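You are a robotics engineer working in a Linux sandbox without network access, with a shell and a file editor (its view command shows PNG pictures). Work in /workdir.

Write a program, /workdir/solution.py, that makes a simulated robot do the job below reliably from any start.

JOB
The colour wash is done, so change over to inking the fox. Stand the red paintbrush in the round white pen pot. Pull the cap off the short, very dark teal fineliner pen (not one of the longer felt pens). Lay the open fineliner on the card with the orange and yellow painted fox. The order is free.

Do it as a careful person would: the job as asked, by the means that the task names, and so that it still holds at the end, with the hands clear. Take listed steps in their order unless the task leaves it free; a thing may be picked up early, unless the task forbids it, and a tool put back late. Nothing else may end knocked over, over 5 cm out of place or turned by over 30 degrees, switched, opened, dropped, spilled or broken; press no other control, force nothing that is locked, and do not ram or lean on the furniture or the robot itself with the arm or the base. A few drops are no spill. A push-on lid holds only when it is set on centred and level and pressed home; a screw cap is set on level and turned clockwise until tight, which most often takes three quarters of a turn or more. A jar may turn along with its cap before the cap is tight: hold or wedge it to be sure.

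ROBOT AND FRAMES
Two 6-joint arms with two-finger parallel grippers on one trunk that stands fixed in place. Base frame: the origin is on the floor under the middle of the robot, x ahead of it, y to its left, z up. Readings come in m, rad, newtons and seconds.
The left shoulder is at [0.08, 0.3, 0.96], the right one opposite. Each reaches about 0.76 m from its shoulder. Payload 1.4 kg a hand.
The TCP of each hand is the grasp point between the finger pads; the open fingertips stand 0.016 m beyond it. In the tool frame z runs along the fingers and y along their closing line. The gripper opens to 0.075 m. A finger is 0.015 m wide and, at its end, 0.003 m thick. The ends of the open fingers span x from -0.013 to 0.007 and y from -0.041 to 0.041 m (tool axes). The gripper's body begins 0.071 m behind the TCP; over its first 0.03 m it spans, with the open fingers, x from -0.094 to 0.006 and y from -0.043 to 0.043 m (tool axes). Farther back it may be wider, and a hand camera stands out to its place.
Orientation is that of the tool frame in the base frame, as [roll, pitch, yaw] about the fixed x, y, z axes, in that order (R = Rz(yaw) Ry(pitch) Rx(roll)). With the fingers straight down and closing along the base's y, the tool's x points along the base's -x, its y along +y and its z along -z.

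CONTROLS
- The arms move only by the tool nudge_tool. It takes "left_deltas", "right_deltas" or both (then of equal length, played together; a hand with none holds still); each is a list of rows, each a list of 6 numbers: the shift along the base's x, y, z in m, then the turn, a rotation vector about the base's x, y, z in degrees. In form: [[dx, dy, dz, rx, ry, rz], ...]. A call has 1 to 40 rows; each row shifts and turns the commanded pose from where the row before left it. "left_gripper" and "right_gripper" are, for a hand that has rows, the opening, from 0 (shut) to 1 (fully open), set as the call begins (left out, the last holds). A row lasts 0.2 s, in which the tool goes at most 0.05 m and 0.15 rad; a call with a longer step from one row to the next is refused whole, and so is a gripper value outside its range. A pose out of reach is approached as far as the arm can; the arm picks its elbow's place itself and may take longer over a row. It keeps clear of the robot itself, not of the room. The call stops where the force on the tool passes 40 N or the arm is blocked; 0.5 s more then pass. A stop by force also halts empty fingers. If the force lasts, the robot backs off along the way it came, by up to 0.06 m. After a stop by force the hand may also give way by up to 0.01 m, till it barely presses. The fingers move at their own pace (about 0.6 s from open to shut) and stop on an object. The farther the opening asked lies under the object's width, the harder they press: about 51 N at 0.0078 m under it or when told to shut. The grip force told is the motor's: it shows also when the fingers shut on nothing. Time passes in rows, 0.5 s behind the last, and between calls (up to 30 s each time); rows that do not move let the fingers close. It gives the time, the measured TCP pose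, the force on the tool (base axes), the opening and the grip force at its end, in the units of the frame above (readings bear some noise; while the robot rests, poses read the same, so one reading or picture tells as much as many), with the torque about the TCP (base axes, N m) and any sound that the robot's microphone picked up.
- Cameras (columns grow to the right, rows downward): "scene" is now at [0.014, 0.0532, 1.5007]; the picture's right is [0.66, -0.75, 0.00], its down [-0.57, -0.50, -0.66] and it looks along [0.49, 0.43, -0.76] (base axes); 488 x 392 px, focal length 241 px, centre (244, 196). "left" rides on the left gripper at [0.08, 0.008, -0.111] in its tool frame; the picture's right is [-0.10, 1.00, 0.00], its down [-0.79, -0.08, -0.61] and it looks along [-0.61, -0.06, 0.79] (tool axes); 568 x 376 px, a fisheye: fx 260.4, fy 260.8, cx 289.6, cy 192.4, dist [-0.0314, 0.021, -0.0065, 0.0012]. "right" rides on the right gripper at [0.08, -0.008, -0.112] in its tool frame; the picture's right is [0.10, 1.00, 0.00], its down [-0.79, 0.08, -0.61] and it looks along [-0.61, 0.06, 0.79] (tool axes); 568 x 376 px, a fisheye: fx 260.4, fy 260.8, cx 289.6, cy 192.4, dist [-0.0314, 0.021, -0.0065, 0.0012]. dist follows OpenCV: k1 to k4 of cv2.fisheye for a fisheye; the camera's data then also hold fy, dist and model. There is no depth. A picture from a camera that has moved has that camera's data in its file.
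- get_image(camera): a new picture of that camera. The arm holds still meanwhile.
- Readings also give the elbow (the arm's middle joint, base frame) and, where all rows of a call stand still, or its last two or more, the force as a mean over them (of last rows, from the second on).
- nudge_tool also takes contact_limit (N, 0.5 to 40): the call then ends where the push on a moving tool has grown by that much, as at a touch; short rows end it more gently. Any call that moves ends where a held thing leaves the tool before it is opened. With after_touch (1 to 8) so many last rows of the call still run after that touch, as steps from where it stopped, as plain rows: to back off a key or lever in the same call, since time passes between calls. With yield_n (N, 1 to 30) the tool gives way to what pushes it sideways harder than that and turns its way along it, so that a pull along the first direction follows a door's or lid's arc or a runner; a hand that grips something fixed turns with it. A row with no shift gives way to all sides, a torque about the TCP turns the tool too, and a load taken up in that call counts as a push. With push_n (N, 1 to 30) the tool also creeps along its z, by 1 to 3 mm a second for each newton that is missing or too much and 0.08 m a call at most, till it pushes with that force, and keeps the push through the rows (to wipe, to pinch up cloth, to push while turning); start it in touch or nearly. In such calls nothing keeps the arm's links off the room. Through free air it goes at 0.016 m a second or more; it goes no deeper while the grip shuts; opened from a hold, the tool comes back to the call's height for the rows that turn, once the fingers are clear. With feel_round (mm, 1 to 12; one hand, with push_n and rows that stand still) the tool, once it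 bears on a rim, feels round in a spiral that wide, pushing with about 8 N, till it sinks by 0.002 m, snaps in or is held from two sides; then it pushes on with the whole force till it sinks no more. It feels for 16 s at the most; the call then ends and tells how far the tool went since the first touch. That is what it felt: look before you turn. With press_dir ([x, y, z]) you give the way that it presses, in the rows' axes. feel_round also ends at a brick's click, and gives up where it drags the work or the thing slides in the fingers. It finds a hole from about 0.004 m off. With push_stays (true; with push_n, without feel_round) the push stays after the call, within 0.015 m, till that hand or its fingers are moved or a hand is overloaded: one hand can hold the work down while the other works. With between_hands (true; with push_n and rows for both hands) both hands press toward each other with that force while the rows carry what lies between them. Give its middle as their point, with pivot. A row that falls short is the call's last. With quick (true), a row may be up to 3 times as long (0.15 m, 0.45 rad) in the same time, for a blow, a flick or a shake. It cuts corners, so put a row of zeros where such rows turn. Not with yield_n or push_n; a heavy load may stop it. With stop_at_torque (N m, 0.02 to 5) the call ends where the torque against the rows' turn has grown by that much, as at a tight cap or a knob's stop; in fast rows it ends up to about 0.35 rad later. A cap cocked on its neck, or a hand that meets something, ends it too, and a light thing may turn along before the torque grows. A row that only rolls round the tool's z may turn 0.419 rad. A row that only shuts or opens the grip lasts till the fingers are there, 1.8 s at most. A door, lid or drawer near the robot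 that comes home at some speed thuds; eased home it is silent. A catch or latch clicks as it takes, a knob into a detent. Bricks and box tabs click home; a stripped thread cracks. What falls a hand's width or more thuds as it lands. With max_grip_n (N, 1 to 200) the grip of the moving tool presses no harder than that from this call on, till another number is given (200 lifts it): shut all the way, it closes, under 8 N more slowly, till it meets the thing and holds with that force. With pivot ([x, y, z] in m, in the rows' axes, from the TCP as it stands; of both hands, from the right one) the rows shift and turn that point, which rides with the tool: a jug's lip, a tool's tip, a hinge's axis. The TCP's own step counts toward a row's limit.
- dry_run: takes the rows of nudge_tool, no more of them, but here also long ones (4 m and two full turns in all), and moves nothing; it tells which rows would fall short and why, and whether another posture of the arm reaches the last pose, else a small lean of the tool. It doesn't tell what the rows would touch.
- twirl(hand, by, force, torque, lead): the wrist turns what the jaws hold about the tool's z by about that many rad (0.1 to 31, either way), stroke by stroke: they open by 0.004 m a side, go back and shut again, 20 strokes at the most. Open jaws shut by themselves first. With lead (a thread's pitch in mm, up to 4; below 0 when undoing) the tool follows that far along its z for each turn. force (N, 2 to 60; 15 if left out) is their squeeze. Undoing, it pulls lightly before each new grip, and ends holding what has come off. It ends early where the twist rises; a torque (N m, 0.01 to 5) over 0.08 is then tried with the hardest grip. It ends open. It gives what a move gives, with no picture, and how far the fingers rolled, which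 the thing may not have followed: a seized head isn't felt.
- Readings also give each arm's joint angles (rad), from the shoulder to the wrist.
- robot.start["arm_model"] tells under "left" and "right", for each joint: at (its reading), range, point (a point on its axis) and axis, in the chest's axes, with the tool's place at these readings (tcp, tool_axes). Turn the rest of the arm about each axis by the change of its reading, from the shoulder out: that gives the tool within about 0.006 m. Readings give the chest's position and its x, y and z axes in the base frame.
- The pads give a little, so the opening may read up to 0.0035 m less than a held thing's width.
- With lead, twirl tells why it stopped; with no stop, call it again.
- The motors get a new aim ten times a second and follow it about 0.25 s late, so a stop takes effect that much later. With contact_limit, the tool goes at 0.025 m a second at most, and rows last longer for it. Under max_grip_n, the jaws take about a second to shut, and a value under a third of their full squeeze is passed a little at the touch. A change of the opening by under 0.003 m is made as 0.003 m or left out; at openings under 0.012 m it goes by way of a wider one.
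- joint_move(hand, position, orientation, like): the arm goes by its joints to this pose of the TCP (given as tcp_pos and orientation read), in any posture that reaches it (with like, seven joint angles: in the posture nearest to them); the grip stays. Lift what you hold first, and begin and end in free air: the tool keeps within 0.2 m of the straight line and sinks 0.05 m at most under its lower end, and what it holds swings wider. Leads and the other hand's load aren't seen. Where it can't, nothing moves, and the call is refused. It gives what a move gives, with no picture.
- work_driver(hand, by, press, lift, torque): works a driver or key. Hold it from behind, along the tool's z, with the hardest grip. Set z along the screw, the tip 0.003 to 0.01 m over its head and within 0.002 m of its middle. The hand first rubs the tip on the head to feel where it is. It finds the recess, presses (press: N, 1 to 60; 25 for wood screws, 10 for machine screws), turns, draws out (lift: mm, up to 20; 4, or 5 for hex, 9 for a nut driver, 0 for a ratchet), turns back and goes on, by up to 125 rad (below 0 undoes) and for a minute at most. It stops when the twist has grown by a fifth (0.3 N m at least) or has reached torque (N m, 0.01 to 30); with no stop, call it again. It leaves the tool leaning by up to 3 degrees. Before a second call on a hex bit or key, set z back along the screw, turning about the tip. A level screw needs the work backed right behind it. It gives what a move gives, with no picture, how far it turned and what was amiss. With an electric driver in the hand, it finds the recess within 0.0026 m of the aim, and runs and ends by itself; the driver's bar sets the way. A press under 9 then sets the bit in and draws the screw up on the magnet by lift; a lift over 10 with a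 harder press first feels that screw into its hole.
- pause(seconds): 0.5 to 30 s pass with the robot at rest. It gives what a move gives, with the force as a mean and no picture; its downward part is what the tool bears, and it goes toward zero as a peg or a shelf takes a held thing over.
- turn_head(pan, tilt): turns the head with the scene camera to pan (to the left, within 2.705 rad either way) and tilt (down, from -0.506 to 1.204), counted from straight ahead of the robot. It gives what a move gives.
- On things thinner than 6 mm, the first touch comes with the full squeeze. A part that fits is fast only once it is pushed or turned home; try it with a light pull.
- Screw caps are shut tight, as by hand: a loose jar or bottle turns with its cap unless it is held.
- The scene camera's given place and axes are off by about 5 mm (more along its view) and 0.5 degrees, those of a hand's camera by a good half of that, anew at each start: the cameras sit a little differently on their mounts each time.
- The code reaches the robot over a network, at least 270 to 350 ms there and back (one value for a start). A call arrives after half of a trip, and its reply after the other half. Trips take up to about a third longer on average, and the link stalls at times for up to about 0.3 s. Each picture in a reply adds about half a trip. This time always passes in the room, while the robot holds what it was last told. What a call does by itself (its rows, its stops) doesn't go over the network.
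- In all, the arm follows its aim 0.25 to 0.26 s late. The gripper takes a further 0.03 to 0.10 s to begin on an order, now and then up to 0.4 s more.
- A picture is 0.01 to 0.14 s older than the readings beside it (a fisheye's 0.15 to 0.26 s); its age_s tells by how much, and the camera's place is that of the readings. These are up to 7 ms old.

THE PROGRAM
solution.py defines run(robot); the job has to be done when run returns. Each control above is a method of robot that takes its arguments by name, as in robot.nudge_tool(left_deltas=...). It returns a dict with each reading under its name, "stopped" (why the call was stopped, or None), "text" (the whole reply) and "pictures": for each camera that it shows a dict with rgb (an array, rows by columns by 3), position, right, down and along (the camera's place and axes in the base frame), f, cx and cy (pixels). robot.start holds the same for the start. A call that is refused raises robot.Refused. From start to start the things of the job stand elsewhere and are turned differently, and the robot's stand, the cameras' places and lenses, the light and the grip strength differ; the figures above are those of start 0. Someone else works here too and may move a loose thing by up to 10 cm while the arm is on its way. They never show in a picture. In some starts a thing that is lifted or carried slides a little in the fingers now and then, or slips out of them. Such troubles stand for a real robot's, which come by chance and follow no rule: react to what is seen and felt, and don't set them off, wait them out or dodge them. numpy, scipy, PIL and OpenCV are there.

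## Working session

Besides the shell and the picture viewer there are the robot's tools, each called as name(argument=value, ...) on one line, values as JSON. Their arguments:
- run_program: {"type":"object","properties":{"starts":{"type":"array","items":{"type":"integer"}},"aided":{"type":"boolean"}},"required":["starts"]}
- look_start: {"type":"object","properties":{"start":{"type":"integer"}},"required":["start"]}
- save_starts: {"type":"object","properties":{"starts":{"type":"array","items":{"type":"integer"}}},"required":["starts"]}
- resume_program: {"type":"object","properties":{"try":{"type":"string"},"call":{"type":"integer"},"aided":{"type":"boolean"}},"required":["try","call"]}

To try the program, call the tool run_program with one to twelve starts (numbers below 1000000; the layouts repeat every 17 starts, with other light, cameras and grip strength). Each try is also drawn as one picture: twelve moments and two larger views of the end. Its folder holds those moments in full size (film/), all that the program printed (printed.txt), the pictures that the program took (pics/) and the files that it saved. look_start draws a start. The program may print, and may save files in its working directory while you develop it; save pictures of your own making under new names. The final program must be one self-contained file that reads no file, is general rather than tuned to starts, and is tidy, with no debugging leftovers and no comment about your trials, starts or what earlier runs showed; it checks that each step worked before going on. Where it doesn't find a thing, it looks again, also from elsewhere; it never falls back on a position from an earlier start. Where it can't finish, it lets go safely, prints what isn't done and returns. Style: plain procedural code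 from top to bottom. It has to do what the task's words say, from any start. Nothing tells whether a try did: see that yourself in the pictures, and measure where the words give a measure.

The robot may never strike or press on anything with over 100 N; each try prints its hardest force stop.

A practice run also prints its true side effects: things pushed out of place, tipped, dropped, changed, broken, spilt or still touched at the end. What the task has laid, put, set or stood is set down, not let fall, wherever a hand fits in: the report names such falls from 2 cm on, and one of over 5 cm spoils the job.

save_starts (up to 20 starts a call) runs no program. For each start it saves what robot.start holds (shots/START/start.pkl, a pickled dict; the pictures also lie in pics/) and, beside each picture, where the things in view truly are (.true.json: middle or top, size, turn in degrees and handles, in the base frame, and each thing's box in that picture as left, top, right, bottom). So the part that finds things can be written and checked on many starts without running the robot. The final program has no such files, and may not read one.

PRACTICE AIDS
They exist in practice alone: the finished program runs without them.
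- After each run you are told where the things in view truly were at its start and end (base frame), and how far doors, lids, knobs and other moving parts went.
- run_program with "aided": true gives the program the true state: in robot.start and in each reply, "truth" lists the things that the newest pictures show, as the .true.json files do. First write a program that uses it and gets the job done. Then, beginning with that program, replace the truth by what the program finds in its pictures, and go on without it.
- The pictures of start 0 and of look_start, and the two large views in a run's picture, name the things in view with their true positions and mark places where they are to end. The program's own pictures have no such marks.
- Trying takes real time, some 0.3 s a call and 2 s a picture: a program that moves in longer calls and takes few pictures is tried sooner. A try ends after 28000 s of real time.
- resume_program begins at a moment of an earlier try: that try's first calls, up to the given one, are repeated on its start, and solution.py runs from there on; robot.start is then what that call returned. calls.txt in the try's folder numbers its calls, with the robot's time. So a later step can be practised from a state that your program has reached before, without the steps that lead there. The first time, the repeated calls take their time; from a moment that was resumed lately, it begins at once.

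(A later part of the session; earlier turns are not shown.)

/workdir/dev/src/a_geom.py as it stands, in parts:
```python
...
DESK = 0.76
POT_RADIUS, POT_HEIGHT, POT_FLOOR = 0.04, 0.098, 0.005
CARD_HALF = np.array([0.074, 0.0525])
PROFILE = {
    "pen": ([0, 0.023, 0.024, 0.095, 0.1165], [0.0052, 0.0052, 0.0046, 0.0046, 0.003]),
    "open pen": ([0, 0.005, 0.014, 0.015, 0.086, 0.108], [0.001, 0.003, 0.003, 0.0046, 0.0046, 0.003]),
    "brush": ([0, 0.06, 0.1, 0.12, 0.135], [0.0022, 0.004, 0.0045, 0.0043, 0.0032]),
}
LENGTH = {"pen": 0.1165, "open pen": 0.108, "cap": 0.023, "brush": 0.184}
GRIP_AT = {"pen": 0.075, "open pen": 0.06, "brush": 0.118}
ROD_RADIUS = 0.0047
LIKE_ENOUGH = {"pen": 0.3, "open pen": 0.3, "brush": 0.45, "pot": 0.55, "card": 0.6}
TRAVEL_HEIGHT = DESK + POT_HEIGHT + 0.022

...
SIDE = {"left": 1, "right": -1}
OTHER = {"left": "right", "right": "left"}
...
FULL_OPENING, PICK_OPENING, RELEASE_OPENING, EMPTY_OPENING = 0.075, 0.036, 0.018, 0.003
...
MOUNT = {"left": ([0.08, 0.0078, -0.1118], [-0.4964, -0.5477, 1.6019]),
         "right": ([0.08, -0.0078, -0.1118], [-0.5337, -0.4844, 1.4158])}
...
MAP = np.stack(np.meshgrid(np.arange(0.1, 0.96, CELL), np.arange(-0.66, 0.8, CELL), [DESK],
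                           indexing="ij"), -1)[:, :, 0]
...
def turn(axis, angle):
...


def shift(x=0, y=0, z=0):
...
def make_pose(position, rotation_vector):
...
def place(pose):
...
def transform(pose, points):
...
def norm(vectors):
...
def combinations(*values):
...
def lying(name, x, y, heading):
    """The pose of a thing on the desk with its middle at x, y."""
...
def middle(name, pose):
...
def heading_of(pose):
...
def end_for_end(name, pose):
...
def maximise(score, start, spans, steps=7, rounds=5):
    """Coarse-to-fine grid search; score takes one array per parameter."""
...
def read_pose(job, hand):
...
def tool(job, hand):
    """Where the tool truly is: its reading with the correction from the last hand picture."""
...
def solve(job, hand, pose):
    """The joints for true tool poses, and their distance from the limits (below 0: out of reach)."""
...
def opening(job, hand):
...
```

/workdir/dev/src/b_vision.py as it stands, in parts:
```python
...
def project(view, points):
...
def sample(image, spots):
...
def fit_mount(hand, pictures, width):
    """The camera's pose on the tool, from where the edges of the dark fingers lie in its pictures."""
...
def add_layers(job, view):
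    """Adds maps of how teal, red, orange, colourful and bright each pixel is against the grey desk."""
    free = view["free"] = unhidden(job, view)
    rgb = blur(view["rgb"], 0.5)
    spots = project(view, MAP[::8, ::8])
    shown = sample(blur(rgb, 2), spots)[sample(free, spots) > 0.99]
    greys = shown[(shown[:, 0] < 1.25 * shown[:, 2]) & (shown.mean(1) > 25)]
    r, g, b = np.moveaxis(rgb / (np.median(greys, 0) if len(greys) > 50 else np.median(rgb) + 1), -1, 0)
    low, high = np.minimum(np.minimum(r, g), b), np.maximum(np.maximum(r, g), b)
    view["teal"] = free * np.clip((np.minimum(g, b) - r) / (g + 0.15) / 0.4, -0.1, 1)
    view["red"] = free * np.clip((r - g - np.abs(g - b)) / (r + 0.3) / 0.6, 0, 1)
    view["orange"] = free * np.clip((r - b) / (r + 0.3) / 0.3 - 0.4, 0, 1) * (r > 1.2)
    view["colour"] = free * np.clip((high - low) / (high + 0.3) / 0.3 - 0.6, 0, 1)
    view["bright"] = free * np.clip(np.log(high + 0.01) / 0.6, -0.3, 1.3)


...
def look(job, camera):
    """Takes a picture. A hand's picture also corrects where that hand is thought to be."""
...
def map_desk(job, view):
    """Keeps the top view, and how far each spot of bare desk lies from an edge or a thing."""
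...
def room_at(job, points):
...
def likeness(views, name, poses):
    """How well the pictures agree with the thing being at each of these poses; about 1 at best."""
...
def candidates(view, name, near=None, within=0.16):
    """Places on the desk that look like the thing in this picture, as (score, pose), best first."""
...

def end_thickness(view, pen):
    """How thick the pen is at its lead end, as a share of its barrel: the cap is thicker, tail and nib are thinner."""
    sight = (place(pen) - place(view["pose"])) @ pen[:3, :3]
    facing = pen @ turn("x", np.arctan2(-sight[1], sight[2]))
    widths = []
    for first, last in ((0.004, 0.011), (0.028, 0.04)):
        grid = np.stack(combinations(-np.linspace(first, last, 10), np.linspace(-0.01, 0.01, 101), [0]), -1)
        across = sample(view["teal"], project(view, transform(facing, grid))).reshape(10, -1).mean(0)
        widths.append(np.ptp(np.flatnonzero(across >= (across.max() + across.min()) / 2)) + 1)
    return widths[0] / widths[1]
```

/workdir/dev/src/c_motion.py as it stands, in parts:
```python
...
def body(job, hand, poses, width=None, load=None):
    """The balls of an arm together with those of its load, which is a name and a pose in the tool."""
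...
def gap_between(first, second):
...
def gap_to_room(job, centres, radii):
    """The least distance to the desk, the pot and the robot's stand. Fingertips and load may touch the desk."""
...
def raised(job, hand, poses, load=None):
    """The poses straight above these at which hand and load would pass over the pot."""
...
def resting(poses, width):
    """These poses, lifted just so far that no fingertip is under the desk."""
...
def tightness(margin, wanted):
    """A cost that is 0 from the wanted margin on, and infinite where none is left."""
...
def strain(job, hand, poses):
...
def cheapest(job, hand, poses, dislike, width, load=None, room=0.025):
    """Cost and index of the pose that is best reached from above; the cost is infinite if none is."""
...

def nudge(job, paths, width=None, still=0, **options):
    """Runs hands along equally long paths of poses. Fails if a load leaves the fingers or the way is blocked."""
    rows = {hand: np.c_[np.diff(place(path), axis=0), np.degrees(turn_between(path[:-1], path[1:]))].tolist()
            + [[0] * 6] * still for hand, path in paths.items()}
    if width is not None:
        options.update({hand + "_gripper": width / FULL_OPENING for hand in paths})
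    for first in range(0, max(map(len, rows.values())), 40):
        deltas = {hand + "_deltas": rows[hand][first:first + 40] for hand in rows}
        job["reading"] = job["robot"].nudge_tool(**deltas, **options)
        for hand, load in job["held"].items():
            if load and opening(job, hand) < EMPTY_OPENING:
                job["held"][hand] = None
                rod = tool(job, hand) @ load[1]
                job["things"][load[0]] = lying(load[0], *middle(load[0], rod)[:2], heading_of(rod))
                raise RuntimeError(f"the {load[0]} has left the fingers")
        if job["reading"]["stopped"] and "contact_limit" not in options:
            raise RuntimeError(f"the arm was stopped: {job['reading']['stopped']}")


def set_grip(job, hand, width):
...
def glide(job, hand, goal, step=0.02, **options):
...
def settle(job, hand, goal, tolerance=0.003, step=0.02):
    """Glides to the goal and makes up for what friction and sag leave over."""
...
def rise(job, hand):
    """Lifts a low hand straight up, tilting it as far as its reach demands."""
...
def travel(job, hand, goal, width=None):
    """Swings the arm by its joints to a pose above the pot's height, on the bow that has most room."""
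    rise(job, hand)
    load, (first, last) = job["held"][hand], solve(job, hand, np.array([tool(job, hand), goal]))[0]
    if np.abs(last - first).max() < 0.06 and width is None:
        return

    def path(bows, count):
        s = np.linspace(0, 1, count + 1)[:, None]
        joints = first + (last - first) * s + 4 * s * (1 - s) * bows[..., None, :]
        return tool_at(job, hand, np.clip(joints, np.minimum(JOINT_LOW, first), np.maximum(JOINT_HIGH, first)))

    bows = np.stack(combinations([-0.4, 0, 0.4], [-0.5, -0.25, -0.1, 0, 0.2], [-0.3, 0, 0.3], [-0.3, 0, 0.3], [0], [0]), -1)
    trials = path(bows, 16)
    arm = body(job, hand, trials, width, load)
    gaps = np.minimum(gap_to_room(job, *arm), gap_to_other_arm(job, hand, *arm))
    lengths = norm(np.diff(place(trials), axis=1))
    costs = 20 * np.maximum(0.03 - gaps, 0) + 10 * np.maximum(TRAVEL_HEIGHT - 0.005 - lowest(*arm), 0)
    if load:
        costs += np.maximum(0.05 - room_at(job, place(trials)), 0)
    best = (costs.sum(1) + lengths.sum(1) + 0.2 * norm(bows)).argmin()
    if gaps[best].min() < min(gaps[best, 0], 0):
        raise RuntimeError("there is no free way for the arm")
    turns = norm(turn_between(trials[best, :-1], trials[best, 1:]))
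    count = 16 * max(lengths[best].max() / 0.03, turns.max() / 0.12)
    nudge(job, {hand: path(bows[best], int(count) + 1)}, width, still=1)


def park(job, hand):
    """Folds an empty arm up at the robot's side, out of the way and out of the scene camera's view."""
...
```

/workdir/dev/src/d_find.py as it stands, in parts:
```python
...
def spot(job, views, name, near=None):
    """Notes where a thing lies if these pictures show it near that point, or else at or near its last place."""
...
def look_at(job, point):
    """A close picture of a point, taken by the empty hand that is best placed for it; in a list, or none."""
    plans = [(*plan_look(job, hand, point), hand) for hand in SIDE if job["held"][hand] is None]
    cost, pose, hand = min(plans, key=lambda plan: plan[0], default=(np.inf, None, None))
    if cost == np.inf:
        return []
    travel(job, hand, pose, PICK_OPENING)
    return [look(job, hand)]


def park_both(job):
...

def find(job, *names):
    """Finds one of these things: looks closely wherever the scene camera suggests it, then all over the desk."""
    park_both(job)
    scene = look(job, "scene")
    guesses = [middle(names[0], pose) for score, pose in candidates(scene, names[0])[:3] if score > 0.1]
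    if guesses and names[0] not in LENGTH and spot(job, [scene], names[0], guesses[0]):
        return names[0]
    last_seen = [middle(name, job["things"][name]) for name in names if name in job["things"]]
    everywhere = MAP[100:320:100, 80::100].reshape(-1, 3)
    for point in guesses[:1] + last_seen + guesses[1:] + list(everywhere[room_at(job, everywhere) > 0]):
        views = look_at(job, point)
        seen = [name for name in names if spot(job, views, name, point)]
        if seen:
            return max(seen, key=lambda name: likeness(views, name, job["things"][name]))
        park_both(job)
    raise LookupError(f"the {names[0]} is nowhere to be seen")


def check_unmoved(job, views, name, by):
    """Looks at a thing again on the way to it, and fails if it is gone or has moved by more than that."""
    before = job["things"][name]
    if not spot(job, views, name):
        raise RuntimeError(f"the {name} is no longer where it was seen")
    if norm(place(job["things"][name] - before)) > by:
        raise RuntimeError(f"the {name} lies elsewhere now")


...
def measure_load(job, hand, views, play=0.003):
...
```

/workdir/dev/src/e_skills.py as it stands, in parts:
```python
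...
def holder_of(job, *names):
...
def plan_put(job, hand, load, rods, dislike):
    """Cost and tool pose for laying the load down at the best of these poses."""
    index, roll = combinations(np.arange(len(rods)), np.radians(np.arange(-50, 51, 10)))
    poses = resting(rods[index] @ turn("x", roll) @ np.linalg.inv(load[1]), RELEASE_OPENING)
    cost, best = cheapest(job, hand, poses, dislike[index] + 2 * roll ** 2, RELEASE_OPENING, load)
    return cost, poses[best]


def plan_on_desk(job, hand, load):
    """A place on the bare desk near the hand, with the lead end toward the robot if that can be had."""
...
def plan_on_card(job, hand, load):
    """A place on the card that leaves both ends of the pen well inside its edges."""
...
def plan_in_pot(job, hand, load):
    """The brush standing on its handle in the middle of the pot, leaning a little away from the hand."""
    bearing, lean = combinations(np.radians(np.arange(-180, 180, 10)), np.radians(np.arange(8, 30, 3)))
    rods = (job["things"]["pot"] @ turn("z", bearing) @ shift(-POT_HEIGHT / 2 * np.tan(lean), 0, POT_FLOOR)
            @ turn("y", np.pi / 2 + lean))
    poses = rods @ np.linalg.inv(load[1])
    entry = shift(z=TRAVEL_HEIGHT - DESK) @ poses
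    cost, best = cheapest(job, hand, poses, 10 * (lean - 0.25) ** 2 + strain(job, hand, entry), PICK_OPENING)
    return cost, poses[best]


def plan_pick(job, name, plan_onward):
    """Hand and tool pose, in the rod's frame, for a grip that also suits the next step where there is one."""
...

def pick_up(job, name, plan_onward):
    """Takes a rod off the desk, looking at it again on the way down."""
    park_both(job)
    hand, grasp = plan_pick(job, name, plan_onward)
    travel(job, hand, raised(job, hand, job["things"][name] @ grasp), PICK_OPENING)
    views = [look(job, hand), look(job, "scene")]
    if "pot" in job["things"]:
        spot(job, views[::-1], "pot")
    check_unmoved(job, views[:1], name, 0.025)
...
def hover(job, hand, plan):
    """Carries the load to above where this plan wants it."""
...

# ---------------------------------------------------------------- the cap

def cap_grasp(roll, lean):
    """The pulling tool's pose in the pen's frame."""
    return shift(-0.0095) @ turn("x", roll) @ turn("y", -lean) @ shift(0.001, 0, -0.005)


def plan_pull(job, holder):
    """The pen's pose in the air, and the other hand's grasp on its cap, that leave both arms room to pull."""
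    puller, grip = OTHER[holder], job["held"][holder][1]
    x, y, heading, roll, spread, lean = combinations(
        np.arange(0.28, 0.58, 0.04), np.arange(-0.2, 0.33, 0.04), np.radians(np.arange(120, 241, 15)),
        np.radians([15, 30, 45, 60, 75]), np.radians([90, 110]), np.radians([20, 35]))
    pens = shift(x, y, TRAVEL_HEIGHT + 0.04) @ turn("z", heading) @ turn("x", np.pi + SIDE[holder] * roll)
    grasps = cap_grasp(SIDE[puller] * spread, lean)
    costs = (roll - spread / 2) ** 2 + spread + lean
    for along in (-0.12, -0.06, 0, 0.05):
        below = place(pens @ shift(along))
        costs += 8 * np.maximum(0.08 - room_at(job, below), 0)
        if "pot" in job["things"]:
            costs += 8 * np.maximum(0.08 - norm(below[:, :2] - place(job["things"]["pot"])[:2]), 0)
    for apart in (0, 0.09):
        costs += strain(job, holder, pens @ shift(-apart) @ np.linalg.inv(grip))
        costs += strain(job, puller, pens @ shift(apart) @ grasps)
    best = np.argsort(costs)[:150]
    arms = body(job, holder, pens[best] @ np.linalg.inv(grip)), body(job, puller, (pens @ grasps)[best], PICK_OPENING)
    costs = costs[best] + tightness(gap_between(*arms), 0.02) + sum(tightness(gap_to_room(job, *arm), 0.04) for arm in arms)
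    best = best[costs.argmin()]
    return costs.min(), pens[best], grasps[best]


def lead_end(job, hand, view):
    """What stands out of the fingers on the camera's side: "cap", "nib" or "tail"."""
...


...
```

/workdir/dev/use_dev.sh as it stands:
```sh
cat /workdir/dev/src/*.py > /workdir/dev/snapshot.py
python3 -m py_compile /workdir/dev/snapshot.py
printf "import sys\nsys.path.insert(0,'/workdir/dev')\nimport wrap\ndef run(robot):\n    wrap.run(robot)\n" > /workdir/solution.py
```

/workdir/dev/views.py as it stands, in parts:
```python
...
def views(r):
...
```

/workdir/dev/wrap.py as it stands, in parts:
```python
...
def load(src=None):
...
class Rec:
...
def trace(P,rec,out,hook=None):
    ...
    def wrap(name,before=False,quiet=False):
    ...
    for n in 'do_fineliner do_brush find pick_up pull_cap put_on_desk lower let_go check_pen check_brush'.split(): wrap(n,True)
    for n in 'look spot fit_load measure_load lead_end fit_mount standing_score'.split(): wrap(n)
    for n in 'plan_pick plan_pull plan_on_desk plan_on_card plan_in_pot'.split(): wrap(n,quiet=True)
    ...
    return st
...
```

View /workdir/tmp/a.png

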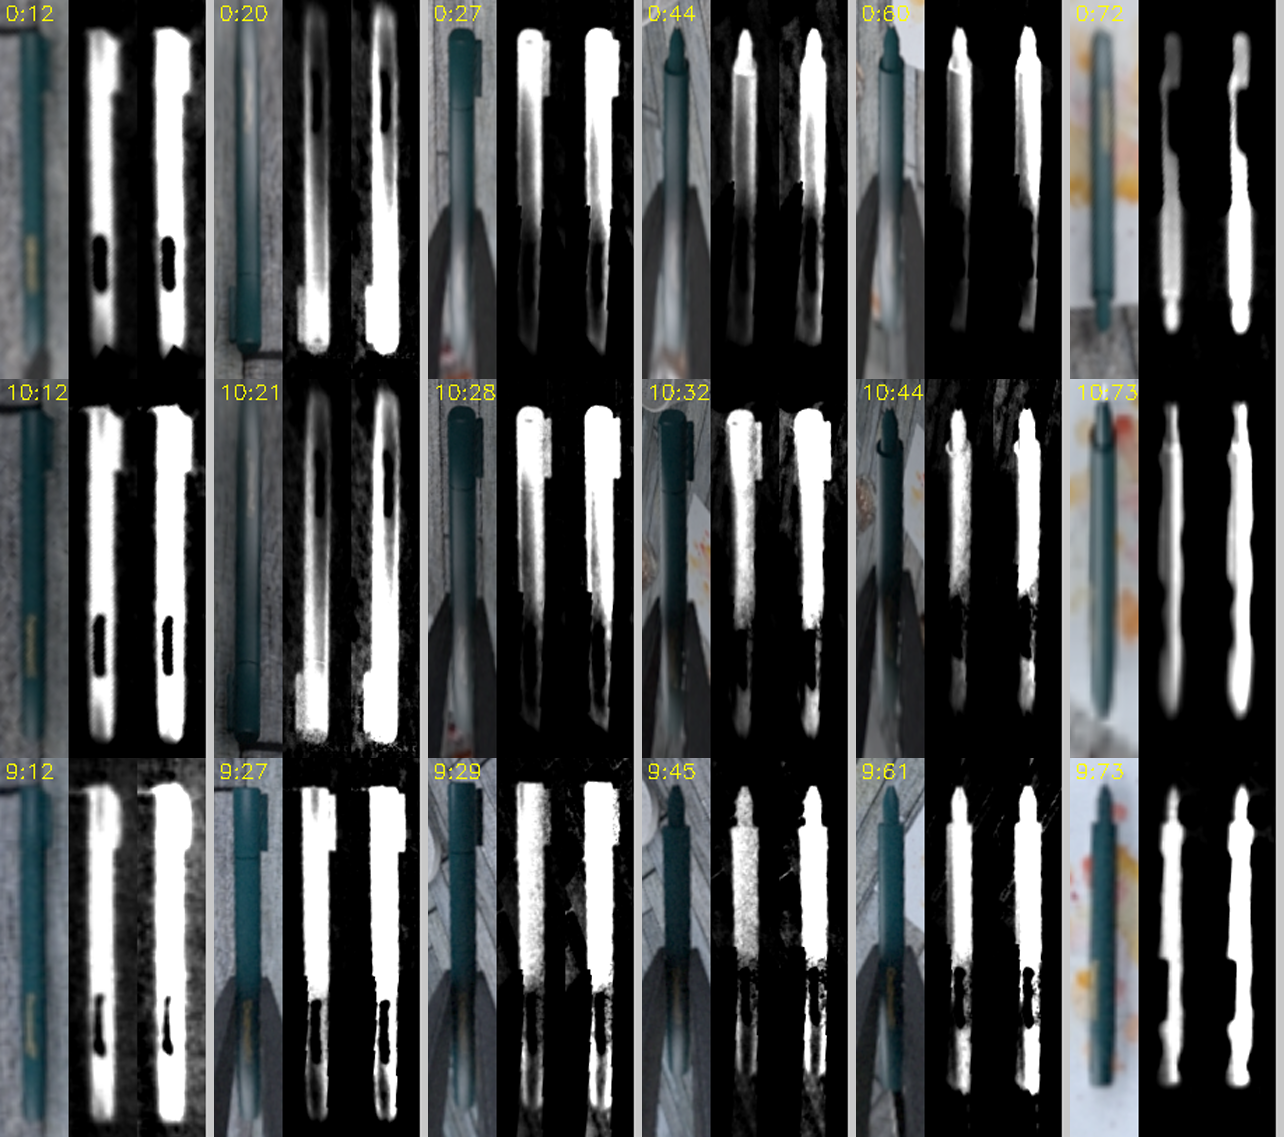

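```bash
cd /workdir && python3 - <<'EOF'
p='dev/src/b_vision.py';s=open(p).read()
s=s.replace("(g + 0.15) / 0.4, -0.1, 1)","(g + 0.15) / 0.28, -0.1, 1)")
a=s.index("def end_thickness")
s=s[:a]+'''def end_thickness(view, pen):
    """How thick the pen looks just behind its lead end: the cap is thickest, the nib thinnest."""
    sight = (place(pen) - place(view["pose"])) @ pen[:3, :3]
    facing = pen @ turn("x", np.arctan2(-sight[1], sight[2]))
    grid = np.stack(combinations(-np.linspace(0.003, 0.011, 10), np.linspace(-0.01, 0.01, 101), [0]), -1)
    across = sample(view["teal"], project(view, transform(facing, grid))).reshape(10, -1).mean(0)
    return 0.0002 * np.sum(across > across.min() + max(0.4 * np.ptp(across), 0.2))
'''
open(p,'w').write(s)
p='dev/src/a_geom.py';s=open(p).read()
s=s.replace('([0, 0.023, 0.024, 0.095, 0.1165], [0.0052, 0.0052, 0.0046, 0.0046, 0.003])','([0, 0.023, 0.024, 0.09, 0.1165], [0.005, 0.005, 0.0045, 0.0043, 0.0033])')
s=s.replace('([0, 0.005, 0.014, 0.015, 0.086, 0.108], [0.001, 0.003, 0.003, 0.0046, 0.0046, 0.003])','([0, 0.005, 0.013, 0.014, 0.08, 0.107], [0.001, 0.0025, 0.0025, 0.0045, 0.0043, 0.0033])')
s=s.replace('"open pen": 0.108','"open pen": 0.107').replace('"pen": 0.075, "open pen": 0.06','"pen": 0.07, "open pen": 0.055')
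open(p,'w').write(s)
EOF
cd dev && cat > t5.py <<'EOF'
from views import *
P=wrap.load()
J={'offset':dict.fromkeys(P.SIDE,np.eye(4)),'twist':dict.fromkeys(P.SIDE,np.eye(4))}
for r in sys.argv[1:]:
    V=views(r)
    for h in P.SIDE:
        last=None
        for n,v in V.items():
            if v['camera']==h and v['sure']:
                j=v['job'];a,b=P.read_pose(j,h),P.tool(j,h);q=P.solve(J,h,a)[0]
                if last is None or np.abs(q-last).max()>0.25:
                    last=q;print(r,h[0],n,np.round(q,1),'dq',np.round(np.degrees(P.solve(J,h,b)[0]-q),1),'off',np.round(P.place(b-a)*1000))
EOF
python3 t5.py 008_0 008_9 008_10
```

```text
008_0 l 12 [ 0.2  0.2  1.8  1.1  0.  -0. ] dq [-0.5  0.6  0.4  1.1  0.4 -1. ] off [-7. -4. -3.]
008_0 l 15 [ 0.2 -0.1  2.2  0.6  0.2 -0.5] dq [-0.4  0.4  0.6  1.2  0.3 -1. ] off [-8. -4. -7.]
008_0 l 18 [ 0.2  0.1  2.4  0.2  0.2 -0.5] dq [-0.6  0.6  0.1  1.7  0.4 -1.3] off [-8. -4. -5.]
008_0 l 27 [ 0.2 -0.1  2.2  0.6  0.2 -0.5] dq [-0.7  0.6  0.6  1.2  0.3 -1.1] off [-8. -5. -7.]
008_0 l 29 [ 0.5 -0.2  2.2  0.6 -0.5 -0.2] dq [-0.8  0.6  0.9  0.8  0.5 -1.2] off [-5. -7. -8.]
008_0 l 60 [ 0.4  0.9  0.8  0.8 -0.1 -0.4] dq [-0.2  0.3  1.   1.9 -0.1 -0.8] off [ -9.  -7. -11.]
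008_0 l 72 [ 0.3  0.7  1.1  0.9 -0.   0. ] dq [-0.4 -0.3  1.7  1.1  0.4 -1.1] off [-10.  -7.  -8.]
008_0 l 77 [-0.4  0.6  1.3  1.1 -0.   0. ] dq [-0.2 -0.3  1.8  0.9  1.1 -0.7] off [-10.   6.  -5.]
008_0 l 80 [-0.2  0.8  1.   1.2 -0.3 -1. ] dq [-0.  -0.3  1.8  1.2  0.9 -0.3] off [-11.   5.  -6.]
008_0 l 83 [-0.2  0.9  1.2  0.9 -0.3 -1. ] dq [-0.3 -0.1  1.2  1.6  1.  -0.5] off [-12.   3.  -5.]
008_0 l 93 [ 0.1 -0.3  2.3  0.1 -0.4  0.2] dq [-0.9 -0.4  1.7  0.9  1.3 -1.2] off [ -9.  -4. -13.]
008_0 l 109 [-0.1 -0.   1.7  1.1 -0.   0. ] dq [-0.2 -0.1  1.4  0.8  0.6 -0.8] off [-9.  0. -7.]
008_0 r 32 [0.9 0.8 1.2 0.3 0.6 0.9] dq [-0.7  0.9  1.4  1.9  0.1 -3.7] off [  2. -12. -25.]
008_0 r 36 [1.  1.  0.9 0.3 0.6 1.1] dq [-0.4  2.2 -1.3  4.2 -0.7 -3.7] off [  3.  -8. -28.]
008_0 r 45 [1.1 0.8 1.2 0.1 0.5 1.2] dq [-0.4  2.2 -1.   4.1 -0.6 -3.7] off [  3.  -8. -30.]
008_0 r 48 [0.4 0.9 0.8 0.9 0.  0.8] dq [ 0.6  0.7  1.   2.1 -1.  -2.4] off [-13.  -4. -17.]
008_0 r 51 [ 0.5  1.   1.   0.6 -0.2  1.2] dq [ 0.2  1.3 -0.6  3.2 -0.8 -2.6] off [-12.  -7. -16.]
008_0 r 95 [1.  0.6 1.4 0.3 0.1 0. ] dq [-0.2  1.8 -0.   2.5 -0.5 -3.3] off [  0. -10. -24.]
008_9 l 12 [-0.7  0.5  1.4  1.2 -0.   0. ] dq [-1.6 -0.9  0.6 -1.9  1.7 -1.5] off [ 1. -8.  2.]
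008_9 l 15 [-0.5  0.4  1.7  1.  -0.  -1.2] dq [-1.7 -1.   0.5 -1.7  1.6 -1.7] off [ 2. -8.  3.]
008_9 l 20 [-0.5  0.6  1.8  0.7 -0.  -1.3] dq [-1.6 -0.8  0.7 -2.   1.6 -1.8] off [ 2. -8.  1.]
008_9 l 27 [-0.5  0.4  1.6  1.2 -0.  -1.2] dq [-1.6 -0.9  0.4 -1.8  1.4 -1.8] off [ 2. -8.  1.]
008_9 l 29 [ 0.   0.4  1.7  1.  -0.8 -0.2] dq [-1.4 -1.9  1.8 -2.7  1.6 -1.5] off [-1. -5. -1.]
008_9 l 61 [-0.   1.   0.8  1.  -0.2 -1.3] dq [-0.7 -0.6  0.4 -1.3  1.1 -1.1] off [ 4. -5.  4.]
008_9 l 65 [-0.   1.   1.   0.8 -0.2 -1.3] dq [-1.  -0.9  1.2 -2.   1.3 -1.3] off [ 4. -6.  3.]
008_9 l 73 [-0.2  0.8  1.   1.   0.   0. ] dq [-1.1 -1.2  1.9 -2.7  1.5 -1.2] off [ 3. -7.  2.]
008_9 l 96 [-0.7 -0.2  2.5 -0.2 -0.   0. ] dq [-2.5 -0.5  0.2 -1.4  3.6 -1. ] off [-2. -7.  7.]
008_9 r 32 [0.8 0.3 1.9 0.2 0.4 0.9] dq [ 0.1 -1.2  1.1  0.6 -3.  -0.2] off [ 2. -7. -2.]
008_9 r 42 [0.9 0.5 1.6 0.1 0.4 1. ] dq [ 0.1 -0.8  1.1  0.4 -3.  -0.2] off [ 3. -6. -4.]
008_9 r 49 [ 0.9  0.3  1.8  0.8  0.1 -0.1] dq [-0.  -1.3  1.1  0.6 -2.6 -0.1] off [  2. -10.   2.]
008_9 r 52 [ 0.9  0.4  2.   0.3  0.1 -0.1] dq [-0.3 -1.4  1.8 -0.2 -2.5 -0.6] off [  3. -12.   1.]
008_9 r 78 [0.2 0.6 1.2 1.3 0.  0. ] dq [-0.7 -0.2 -1.2  1.2 -2.2 -0.6] off [  2. -11.   7.]
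008_9 r 81 [ 0.4  0.9  0.9  1.3 -0.1 -0.4] dq [-0.6 -0.1 -1.1  1.  -2.1 -0.5] off [  4. -10.   8.]
008_9 r 84 [ 0.4  1.   1.1  1.  -0.2 -0.4] dq [-0.8 -0.5 -0.1  0.3 -2.  -0.7] off [  4. -12.   6.]
008_9 r 111 [0.6 0.3 1.4 1.1 0.  0. ] dq [-0.2 -0.9 -0.2  1.1 -2.4 -0.3] off [ 1. -9.  6.]
008_10 l 12 [-0.5  0.6  1.2  1.3 -0.  -0. ] dq [ 0.5 -0.2  0.6 -0.6  0.6  2.2] off [ 3.  6. -1.]
008_10 l 15 [-0.5  0.3  1.8  0.6  0.2 -0.5] dq [ 0.7 -0.3  0.6 -0.5  0.3  2.4] off [ 2.  7. -1.]
008_10 l 19 [-0.5  0.5  2.   0.3  0.2 -0.5] dq [ 0.7 -0.1  0.4 -0.5  0.2  2.4] off [ 2.  7. -1.]
008_10 l 28 [-0.5  0.3  1.8  0.7  0.2 -0.5] dq [ 0.6 -0.3  0.7 -0.7  0.3  2.4] off [ 1.  6. -1.]
008_10 l 30 [-0.3  0.1  2.1  0.1 -0.4 -0.9] dq [ 0.6  0.2 -0.1  0.2  0.1  2.5] off [ 1.  5. -3.]
008_10 l 60 [-0.4  1.1  0.7  0.5  0.  -1.2] dq [ 0.7 -0.4  1.3 -0.8 -0.   2.4] off [ 1.  9. -4.]
008_10 l 65 [-0.3  1.2  0.9  0.1 -0.2 -1.2] dq [ 0.4  0.1  0.4 -0.1  0.   2.3] off [-0.  6. -5.]
008_10 l 97 [-0.8 -0.2  2.3  0.2 -0.  -0. ] dq [ 0.7 -0.5  0.6 -0.   0.1  2.6] off [ 3.  7. -1.]
008_10 r 33 [0.6 0.2 1.8 0.4 0.6 0.7] dq [-0.   2.6 -2.5  2.8 -0.5 -1.1] off [ 4. -0. -9.]
008_10 r 45 [0.8 0.2 2.  0.1 0.4 0.9] dq [-0.4  2.7 -2.2  2.7 -0.5 -1.8] off [  5.  -2. -13.]
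008_10 r 48 [ 0.4  0.8  0.9  1.  -0.1  0.3] dq [ 0.5  4.4 -7.2  5.3 -0.2 -0.3] off [ 0.  4. -5.]
008_10 r 51 [0.3 0.9 1.2 0.6 0.  0. ] dq [ 0.5  3.4 -6.   5.1 -0.3 -0.5] off [ 1.  4. -4.]
008_10 r 79 [0.5 0.2 1.9 1.1 0.  0. ] dq [ 0.2  2.7 -2.6  2.2 -0.5 -0.4] off [ 3.  1. -1.]
008_10 r 82 [0.4 0.5 1.6 1.2 0.1 0.4] dq [ 0.3  2.8 -3.7  2.7 -0.4 -0.2] off [5. 2. 0.]
008_10 r 85 [0.4 0.6 1.7 0.9 0.1 0.4] dq [ 0.4  2.5 -3.9  3.3 -0.5 -0.2] off [4. 2. 1.]
008_10 r 113 [0.7 0.3 1.5 1.1 0.  0. ] dq [ 0.1  2.6 -2.5  2.4 -0.7 -0.8] off [ 2. -1. -5.]
```

```bash
cd /workdir && python3 - <<'EOF'
p='dev/src/a_geom.py';s=open(p).read()
s=s.replace("TRAVEL_HEIGHT = DESK + POT_HEIGHT + 0.022","CAP_THICKNESS, NIB_THICKNESS = 0.0083, 0.0062\nTRAVEL_HEIGHT = DESK + POT_HEIGHT + 0.03")
s=s.replace('"pot": 0.55, "card": 0.6}','"pot": 0.55, "card": 0.45}')
open(p,'w').write(s)
p='dev/src/c_motion.py';s=open(p).read()
s=s.replace('''            if load and opening(job, hand) < EMPTY_OPENING:
                job["held"][hand] = None
                rod = tool(job, hand) @ load[1]
                job["things"][load[0]] = lying(load[0], *middle(load[0], rod)[:2], heading_of(rod))
''','''            if load and opening(job, hand) < EMPTY_OPENING:
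                unload(job, hand)
''').replace('''def nudge(job''','''def unload(job, hand):
    """Notes that the load is out of the hand, and most likely lies under it."""
    name, grip = job["held"][hand]
    rod = tool(job, hand) @ grip
    job["held"][hand] = None
    job["things"][name] = lying(name, *middle(name, rod)[:2], heading_of(rod))


def nudge(job''').replace("20 * np.maximum(0.03 - gaps, 0)","20 * np.maximum(0.045 - gaps, 0)")
open(p,'w').write(s)
p='dev/src/d_find.py';s=open(p).read()
a=s.index("def find(");b=s.index("def check_unmoved")
s=s[:a]+'''def find(job, name):
    """Looks closely wherever the scene camera suggests the thing, then all over the desk. Gives the picture of it."""
    park_both(job)
    scene = look(job, "scene")
    guesses = [middle(name, pose) for score, pose in candidates(scene, name)[:3] if score > 0.1]
    if guesses and name not in LENGTH and spot(job, [scene], name, guesses[0]):
        return scene
    last_seen = [middle(name, job["things"][name])] if name in job["things"] else []
    everywhere = MAP[80:340:80, 50::90].reshape(-1, 3)
    for point in guesses[:1] + last_seen + guesses[1:] + list(everywhere[room_at(job, everywhere) > 0]):
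        views = look_at(job, point)
        if spot(job, views, name, point):
            return views[0]
    raise LookupError(f"the {name} is nowhere to be seen")


def find_pen(job):
    """Finds the fineliner, tells its ends apart and gives its name: "pen" or "open pen"."""
    name = "open pen" if job["uncapped"] else "pen"
    view = find(job, name)
    poses = job["things"][name], end_for_end(name, job["things"][name])
    thickness = [end_thickness(view, pose) for pose in poses]
    if job["pulled"] and min(thickness) < NIB_THICKNESS and max(thickness) < CAP_THICKNESS:
        name, job["uncapped"] = "open pen", True
    job["things"][name] = poses[np.argmin(thickness) if job["uncapped"] else np.argmax(thickness)]
    return name


'''+s[b:]
s=s.replace('''    if cost == np.inf:
        return []
    travel''','''    if cost == np.inf:
        return []
    park(job, OTHER[hand])
    travel''')
open(p,'w').write(s)

p='dev/src/e_skills.py';s=open(p).read()
s=s.replace('''    """Cost and tool pose for laying the load down at the best of these poses."""
    index, roll = combinations(np.arange(len(rods)), np.radians(np.arange(-50, 51, 10)))
    poses = resting(rods[index] @ turn("x", roll) @ np.linalg.inv(load[1]), RELEASE_OPENING)
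    cost, best = cheapest(job, hand, poses, dislike[index] + 2 * roll ** 2, RELEASE_OPENING, load)
    return cost, poses[best]''','''    """Cost and the best of these poses for laying the load down, rolled about its axis to suit the arm."""
    index, roll = combinations(np.arange(len(rods)), np.radians(np.arange(-50, 51, 10)))
    rods = rods[index] @ turn("x", roll)
    poses = resting(rods @ np.linalg.inv(load[1]), RELEASE_OPENING)
    cost, best = cheapest(job, hand, poses, dislike[index] + 2 * roll ** 2, RELEASE_OPENING, load)
    return cost, rods[best]''')
s=s.replace('''strain(job, hand, entry), PICK_OPENING)
    return cost, poses[best]''','''strain(job, hand, entry), PICK_OPENING)
    return cost, rods[best]''')
a=s.index("def pick_up(");b=s.index("# ---------------------------------------------------------------- the cap")
s=s[:a]+'''def hover(job, hand, pose, width=None):
    """Goes to above a low pose and makes sure that the pot has not come in the way. Gives the hand's picture."""
    load = job["held"][hand]
    travel(job, hand, raised(job, hand, pose, load), width)
    view = look(job, hand)
    if "pot" in job["things"] and not job["potted"]:
        spot(job, [view, look(job, "scene")], "pot")
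    if gap_to_room(job, *body(job, hand, pose, load=load)) < -0.002:
        raise RuntimeError("the pot is in the hand's way")
    return view


def pick_up(job, name, plan_onward):
    """Takes a rod off the desk, looking at it again on the way down."""
    park_both(job)
    hand, grasp = plan_pick(job, name, plan_onward)
    view = hover(job, hand, job["things"][name] @ grasp, PICK_OPENING)
    for height, tolerance in ((0.04, 0.008), (0.012, 0.004)):
        settle(job, hand, shift(z=height) @ job["things"][name] @ grasp, tolerance, step=height / 2)
        check_unmoved(job, [look(job, hand)], name, 2 * tolerance)
    goal = job["things"][name] @ grasp
    glide(job, hand, resting(goal, PICK_OPENING), step=0.006)
    set_grip(job, hand, RELEASE_OPENING)
    glide(job, hand, shift(z=-0.003) @ goal, step=0.006)
    set_grip(job, hand, 0)
    if not 0.005 < opening(job, hand) < 0.013:
        set_grip(job, hand, PICK_OPENING)
        raise RuntimeError(f"the fingers did not close on the {name}")
    grip = np.linalg.inv(tool(job, hand)) @ job["things"][name]
    slant, backward = np.arctan(-grip[2, 0] / grip[0, 0]), grip[0, 0] < 0
    job["held"][hand] = name, shift(grip[0, 3], 0, grip[2, 3]) @ turn("y", slant) @ turn("z", np.pi * backward)
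    job["handled"].add(name)
    glide(job, hand, shift(z=0.03) @ tool(job, hand), step=0.008)
    rise(job, hand)


def let_go(job, hand, width=RELEASE_OPENING):
    """Opens the fingers a little and draws them back."""
    unload(job, hand)
    set_grip(job, hand, width)
    lift, back = np.array([0, 4, 8, 8, 8, 8, 8, 8]) / 1000, np.array([0, 0, 2, 10, 20, 30, 40, 50]) / 1000
    nudge(job, {hand: shift(z=lift) @ tool(job, hand) @ shift(z=-back)})
    rise(job, hand)


def lay_down(job, hand, rod, onto=None):
    """Lays the load at this pose, following the thing that it is to lie on."""
    def goal():
        return resting(rod @ np.linalg.inv(job["held"][hand][1]), RELEASE_OPENING)

    hover(job, hand, goal())
    settle(job, hand, shift(z=0.045) @ goal(), 0.008)
    view = look(job, hand)
    if onto:
        before = place(job["things"][onto])
        check_unmoved(job, [view], onto, 0.015)
        rod = shift(*place(job["things"][onto]) - before) @ rod
        measure_load(job, hand, [view])
    settle(job, hand, shift(z=0.012) @ goal(), 0.004, step=0.01)
    glide(job, hand, goal(), step=0.004, still=1)
    let_go(job, hand)


def put_on_desk(job, hand):
    park(job, OTHER[hand])
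    cost, rod = plan_on_desk(job, hand, job["held"][hand])
    if cost == np.inf:
        raise RuntimeError("no free place on the desk is within reach")
    lay_down(job, hand, rod)


'''+s[b:]
s=s.replace("shift(-0.0095)","shift(-0.008)").replace("TRAVEL_HEIGHT + 0.04)","TRAVEL_HEIGHT + 0.035)")
s=s.replace('''    for apart in (0, 0.09):
        costs += strain(job, holder, pens @ shift(-apart) @ np.linalg.inv(grip))
        costs += strain(job, puller, pens @ shift(apart) @ grasps)
    best = np.argsort(costs)[:150]
    arms = body(job, holder, pens[best] @ np.linalg.inv(grip)), body(job, puller, (pens @ grasps)[best], PICK_OPENING)
    costs = costs[best] + tightness(gap_between(*arms), 0.02) + sum(tightness(gap_to_room(job, *arm), 0.04) for arm in arms)
    best = best[costs.argmin()]
    return costs.min(), pens[best], grasps[best]
''','''    apart = np.array([[0], [0.1]])
    tools = {holder: pens @ shift(-apart) @ np.linalg.inv(grip), puller: pens @ shift(apart) @ grasps}
    costs += sum(strain(job, hand, tools[hand]).sum(0) for hand in SIDE)
    best = np.argsort(costs)[:200]
    arms = [body(job, hand, tools[hand][:, best], PICK_OPENING) for hand in SIDE]
    cramped = tightness(gap_between(*arms), 0.02) + sum(tightness(gap_to_room(job, *arm), 0.04) for arm in arms)
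    costs = costs[best] + cramped.sum(0)
    return costs.min(), pens[best[costs.argmin()]], grasps[best[costs.argmin()]]
''')
a=s.index("def lead_end(")
s=s[:a]+'''def held_end_thickness(job, hand):
    view = look(job, hand)
    return end_thickness(view, measure_load(job, hand, [view]))


def take_cap(job, holder):
    """Holds the pen out and closes the other hand on its cap. Gives the cap's pose in that hand."""
    puller = OTHER[holder]
    park(job, puller)
    rise(job, holder)
    cap_is_out = held_end_thickness(job, holder) > CAP_THICKNESS and job["held"][holder][1][0, 3] > 0.04
    cost, pen, grasp = plan_pull(job, holder)
    if cost > 30 or not cap_is_out:
        put_on_desk(job, holder)
        raise RuntimeError("the cap can't be reached with this grip on the pen")
    travel(job, holder, pen @ np.linalg.inv(job["held"][holder][1]))
    pen = measure_load(job, holder, [look(job, holder)])
    travel(job, puller, pen @ grasp @ shift(z=-0.08), PICK_OPENING)
    for back, tolerance in ((0.028, 0.004), (0, 0.002), (0, 0.002)):
        pen = measure_load(job, holder, [look(job, holder), look(job, puller)])
        settle(job, puller, pen @ grasp @ shift(z=-back), tolerance, step=0.008)
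    set_grip(job, puller, 0)
    return np.linalg.inv(cap_grasp(0, np.arcsin(-grasp[0, 2])))


def pull_cap(job, holder):
    """Draws the hands apart along the pen, stroke by stroke, and sorts out what each then holds."""
    puller, cap_grip = OTHER[holder], take_cap(job, holder)
    pen_grip, job["held"][holder], job["pulled"] = job["held"][holder][1], None, True
    axis, between = (tool(job, holder) @ pen_grip)[:3, 0], place(tool(job, puller) - tool(job, holder))

    def draw(distance, count):
        way = np.linspace([0, 0, 0], distance * axis, count + 1).T
        nudge(job, {puller: shift(*way), holder: shift(*-way)}, still=1, may_stop=True)

    def holds(hand):
        return opening(job, hand) > EMPTY_OPENING

    drawn, apart, popped = 0, 0, False
    while drawn < 0.13 and apart < 0.045 and holds(holder) and holds(puller) and not job["reading"]["stopped"]:
        draw(0.015, 4)
        drawn += 0.015
        apart = (place(tool(job, puller) - tool(job, holder)) - between) @ axis
        popped |= "pop" in job["reading"]["text"]
    stuck = apart < 0.03 and holds(holder) and holds(puller)
    if stuck and not job["reading"]["stopped"]:
        draw(-drawn, 12)
    if stuck or not holds(puller):
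        set_grip(job, puller, PICK_OPENING)
        glide(job, puller, tool(job, puller) @ shift(z=-0.06), may_stop=True)
    job["held"][holder] = "pen", pen_grip
    thickness = held_end_thickness(job, holder) if holds(holder) else np.inf
    job["uncapped"] = (popped and not stuck) or thickness < NIB_THICKNESS
    if job["uncapped"]:
        job["held"][holder] = "open pen", pen_grip @ shift(LENGTH["open pen"] - LENGTH["pen"])
    if opening(job, puller) < RELEASE_OPENING:
        job["held"][puller] = "cap" if job["uncapped"] or holds(holder) else "pen", cap_grip
    if not holds(holder):
        unload(job, holder)
        raise RuntimeError("the pen was drawn out of the holding hand")
    if not job["uncapped"]:
        raise RuntimeError("the cap did not come off")
'''
open(p,'w').write(s)
p='dev/src/c_motion.py';s=open(p).read()
s=s.replace("def nudge(job, paths, width=None, still=0, **options):","def nudge(job, paths, width=None, still=0, may_stop=False):")
s=s.replace('''    if width is not None:
        options.update({hand + "_gripper": width / FULL_OPENING for hand in paths})
''','''    grips = {hand + "_gripper": width / FULL_OPENING for hand in paths if width is not None}
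''').replace("(**deltas, **options)","(**deltas, **grips)").replace('''and "contact_limit" not in options:''','and not may_stop:')
open(p,'w').write(s)
EOF
cat > dev/src/f_run.py <<'EOF'


# ---------------------------------------------------------------- the job

def do_fineliner(job):
    """Uncaps the fineliner and lays it on the card, going on from however far that has got."""
    if not holder_of(job, "pen", "open pen", "cap"):
        find(job, "card")
        pick_up(job, find_pen(job), plan_on_card)
    if holder_of(job, "pen") and not holder_of(job, "cap"):
        pull_cap(job, holder_of(job, "pen"))
    if holder_of(job, "cap"):
        put_on_desk(job, holder_of(job, "cap"))
    hand = holder_of(job, "open pen")
    if hand is None:
        return
    park_both(job)
    spot(job, [look(job, "scene")], "card")
    cost, rod = plan_on_card(job, hand, job["held"][hand])
    if cost > 30:
        put_on_desk(job, hand)
        raise RuntimeError("the card is out of reach with this grip")
    lay_down(job, hand, rod, onto="card")


def check_pen(job):
    """Whether the open fineliner is seen to lie on the card."""
    if not job["uncapped"] or any(job["held"].values()):
        return False
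    find(job, "card")
    card = job["things"]["card"]
    if not spot(job, look_at(job, place(card)), "open pen", place(card)):
        return False
    points = transform(np.linalg.inv(card) @ job["things"]["open pen"], np.linspace([0, 0, 0], [-LENGTH["open pen"], 0, 0], 3))
    return bool(np.all((CARD_HALF - np.abs(points[:, :2])).min(1) > [-0.012, 0.015, -0.012]))


def do_brush(job):
    """Stands the brush in the pot, going on from however far that has got. The free hand watches from the side."""
    if not holder_of(job, "brush"):
        find(job, "pot")
        find(job, "brush")
        pick_up(job, "brush", plan_in_pot)
    hand = holder_of(job, "brush")
    park_both(job)
    cost, rod = plan_in_pot(job, hand, job["held"][hand])
    if cost > 30:
        put_on_desk(job, hand)
        raise RuntimeError("the pot is out of reach with this grip")
    rod = shift(*-place(job["things"]["pot"])) @ rod

    def goal(height):
        return shift(z=height) @ shift(*place(job["things"]["pot"])) @ rod @ np.linalg.inv(job["held"][hand][1])

    travel(job, hand, goal(POT_HEIGHT + 0.04))
    look(job, hand)
    look_at(job, place(job["things"]["pot"]) + [0, 0, POT_HEIGHT + 0.01])
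    for height in (POT_HEIGHT + 0.012, 0.04, 0.012):
        views = [look(job, "scene"), look(job, OTHER[hand])]
        check_unmoved(job, views, "pot", 0.015)
        measure_load(job, hand, [view for view in views if view["sure"]], play=0.012)
        settle(job, hand, goal(height), 0.004, step=0.008)
    glide(job, hand, goal(0), step=0.004, still=1)
    job["potted"] = True
    let_go(job, hand, PICK_OPENING)


def standing_score(job, views):
    """How well the pictures agree with the brush standing on the pot's floor and leaning on its rim."""
    def score(bearing, x, y):
        foot = np.stack([x, y, POT_FLOOR + 0 * x], -1)
        up = place(turn("z", bearing) @ shift(POT_RADIUS - 0.007, 0, POT_HEIGHT)) - foot
        slant = turn("z", np.arctan2(up[:, 1], up[:, 0])) @ turn("y", np.pi / 2 + np.arccos(up[:, 2] / norm(up)))
        return likeness(views, "brush", job["things"]["pot"] @ shift(*foot.T) @ slant)

    return max(maximise(score, [bearing, 0, 0], [0.5, 0.024, 0.024], rounds=3)[1] for bearing in np.arange(0, 6.2, 1.05))


def check_brush(job):
    """Whether the brush is seen to stand in the pot."""
    if "brush" not in job["handled"] or any(job["held"].values()):
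        return False
    views = [find(job, "pot")] + look_at(job, place(job["things"]["pot"]) + [0, 0, POT_HEIGHT])
    job["potted"] = standing_score(job, views) > 0.25
    return job["potted"]


def get_ready(job):
    """Folds the arms away, fits the hand cameras' mounts and maps the desk."""
    robot = job["robot"]
    robot.turn_head(pan=0.1, tilt=1.0)
    for hand in SIDE:
        glide(job, hand, shift(z=0.04) @ tool(job, hand), step=0.015)
        park(job, hand)
        pictures = [robot.start["pictures"][hand], robot.get_image(camera=hand)["pictures"][hand]]
        job["mount"][hand] = fit_mount(hand, pictures, opening(job, hand))
    scene = look(job, "scene")
    map_desk(job, scene)
    for name in ("pot", "brush"):
        for _, pose in candidates(scene, name)[:1]:
            job["things"][name] = pose


def achieve(job, work, is_done):
    """Works at one part of the job until it is seen to be done or the tries are used up; ends with empty hands."""
    for _ in range(8):
        try:
            if is_done(job):
                return True
            work(job)
        except (RuntimeError, job["robot"].Refused) as trouble:
            print(f"Trying again: {trouble}.")
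        except LookupError as trouble:
            print(f"Giving up: {trouble}.")
            break
    for hand in SIDE:
        if job["held"][hand]:
            put_on_desk(job, hand)
    return False


def run(robot):
    job = {"robot": robot, "reading": robot.start, "things": {}, "held": dict.fromkeys(SIDE),
           "handled": set(), "pulled": False, "uncapped": False, "potted": False,
           "offset": dict.fromkeys(SIDE, shift(z=-0.015)), "twist": dict.fromkeys(SIDE, np.eye(4)),
           "mount": {hand: make_pose(*MOUNT[hand]) for hand in SIDE}}
    get_ready(job)
    pen_done = achieve(job, do_fineliner, check_pen)
    brush_done = achieve(job, do_brush, check_brush)
    park_both(job)
    print(pen_done, brush_done)
EOF
sed -i "s/lead_end fit_mount/end_thickness fit_mount/" dev/wrap.py; sh dev/use_dev.sh
```

```text
(no output)
```

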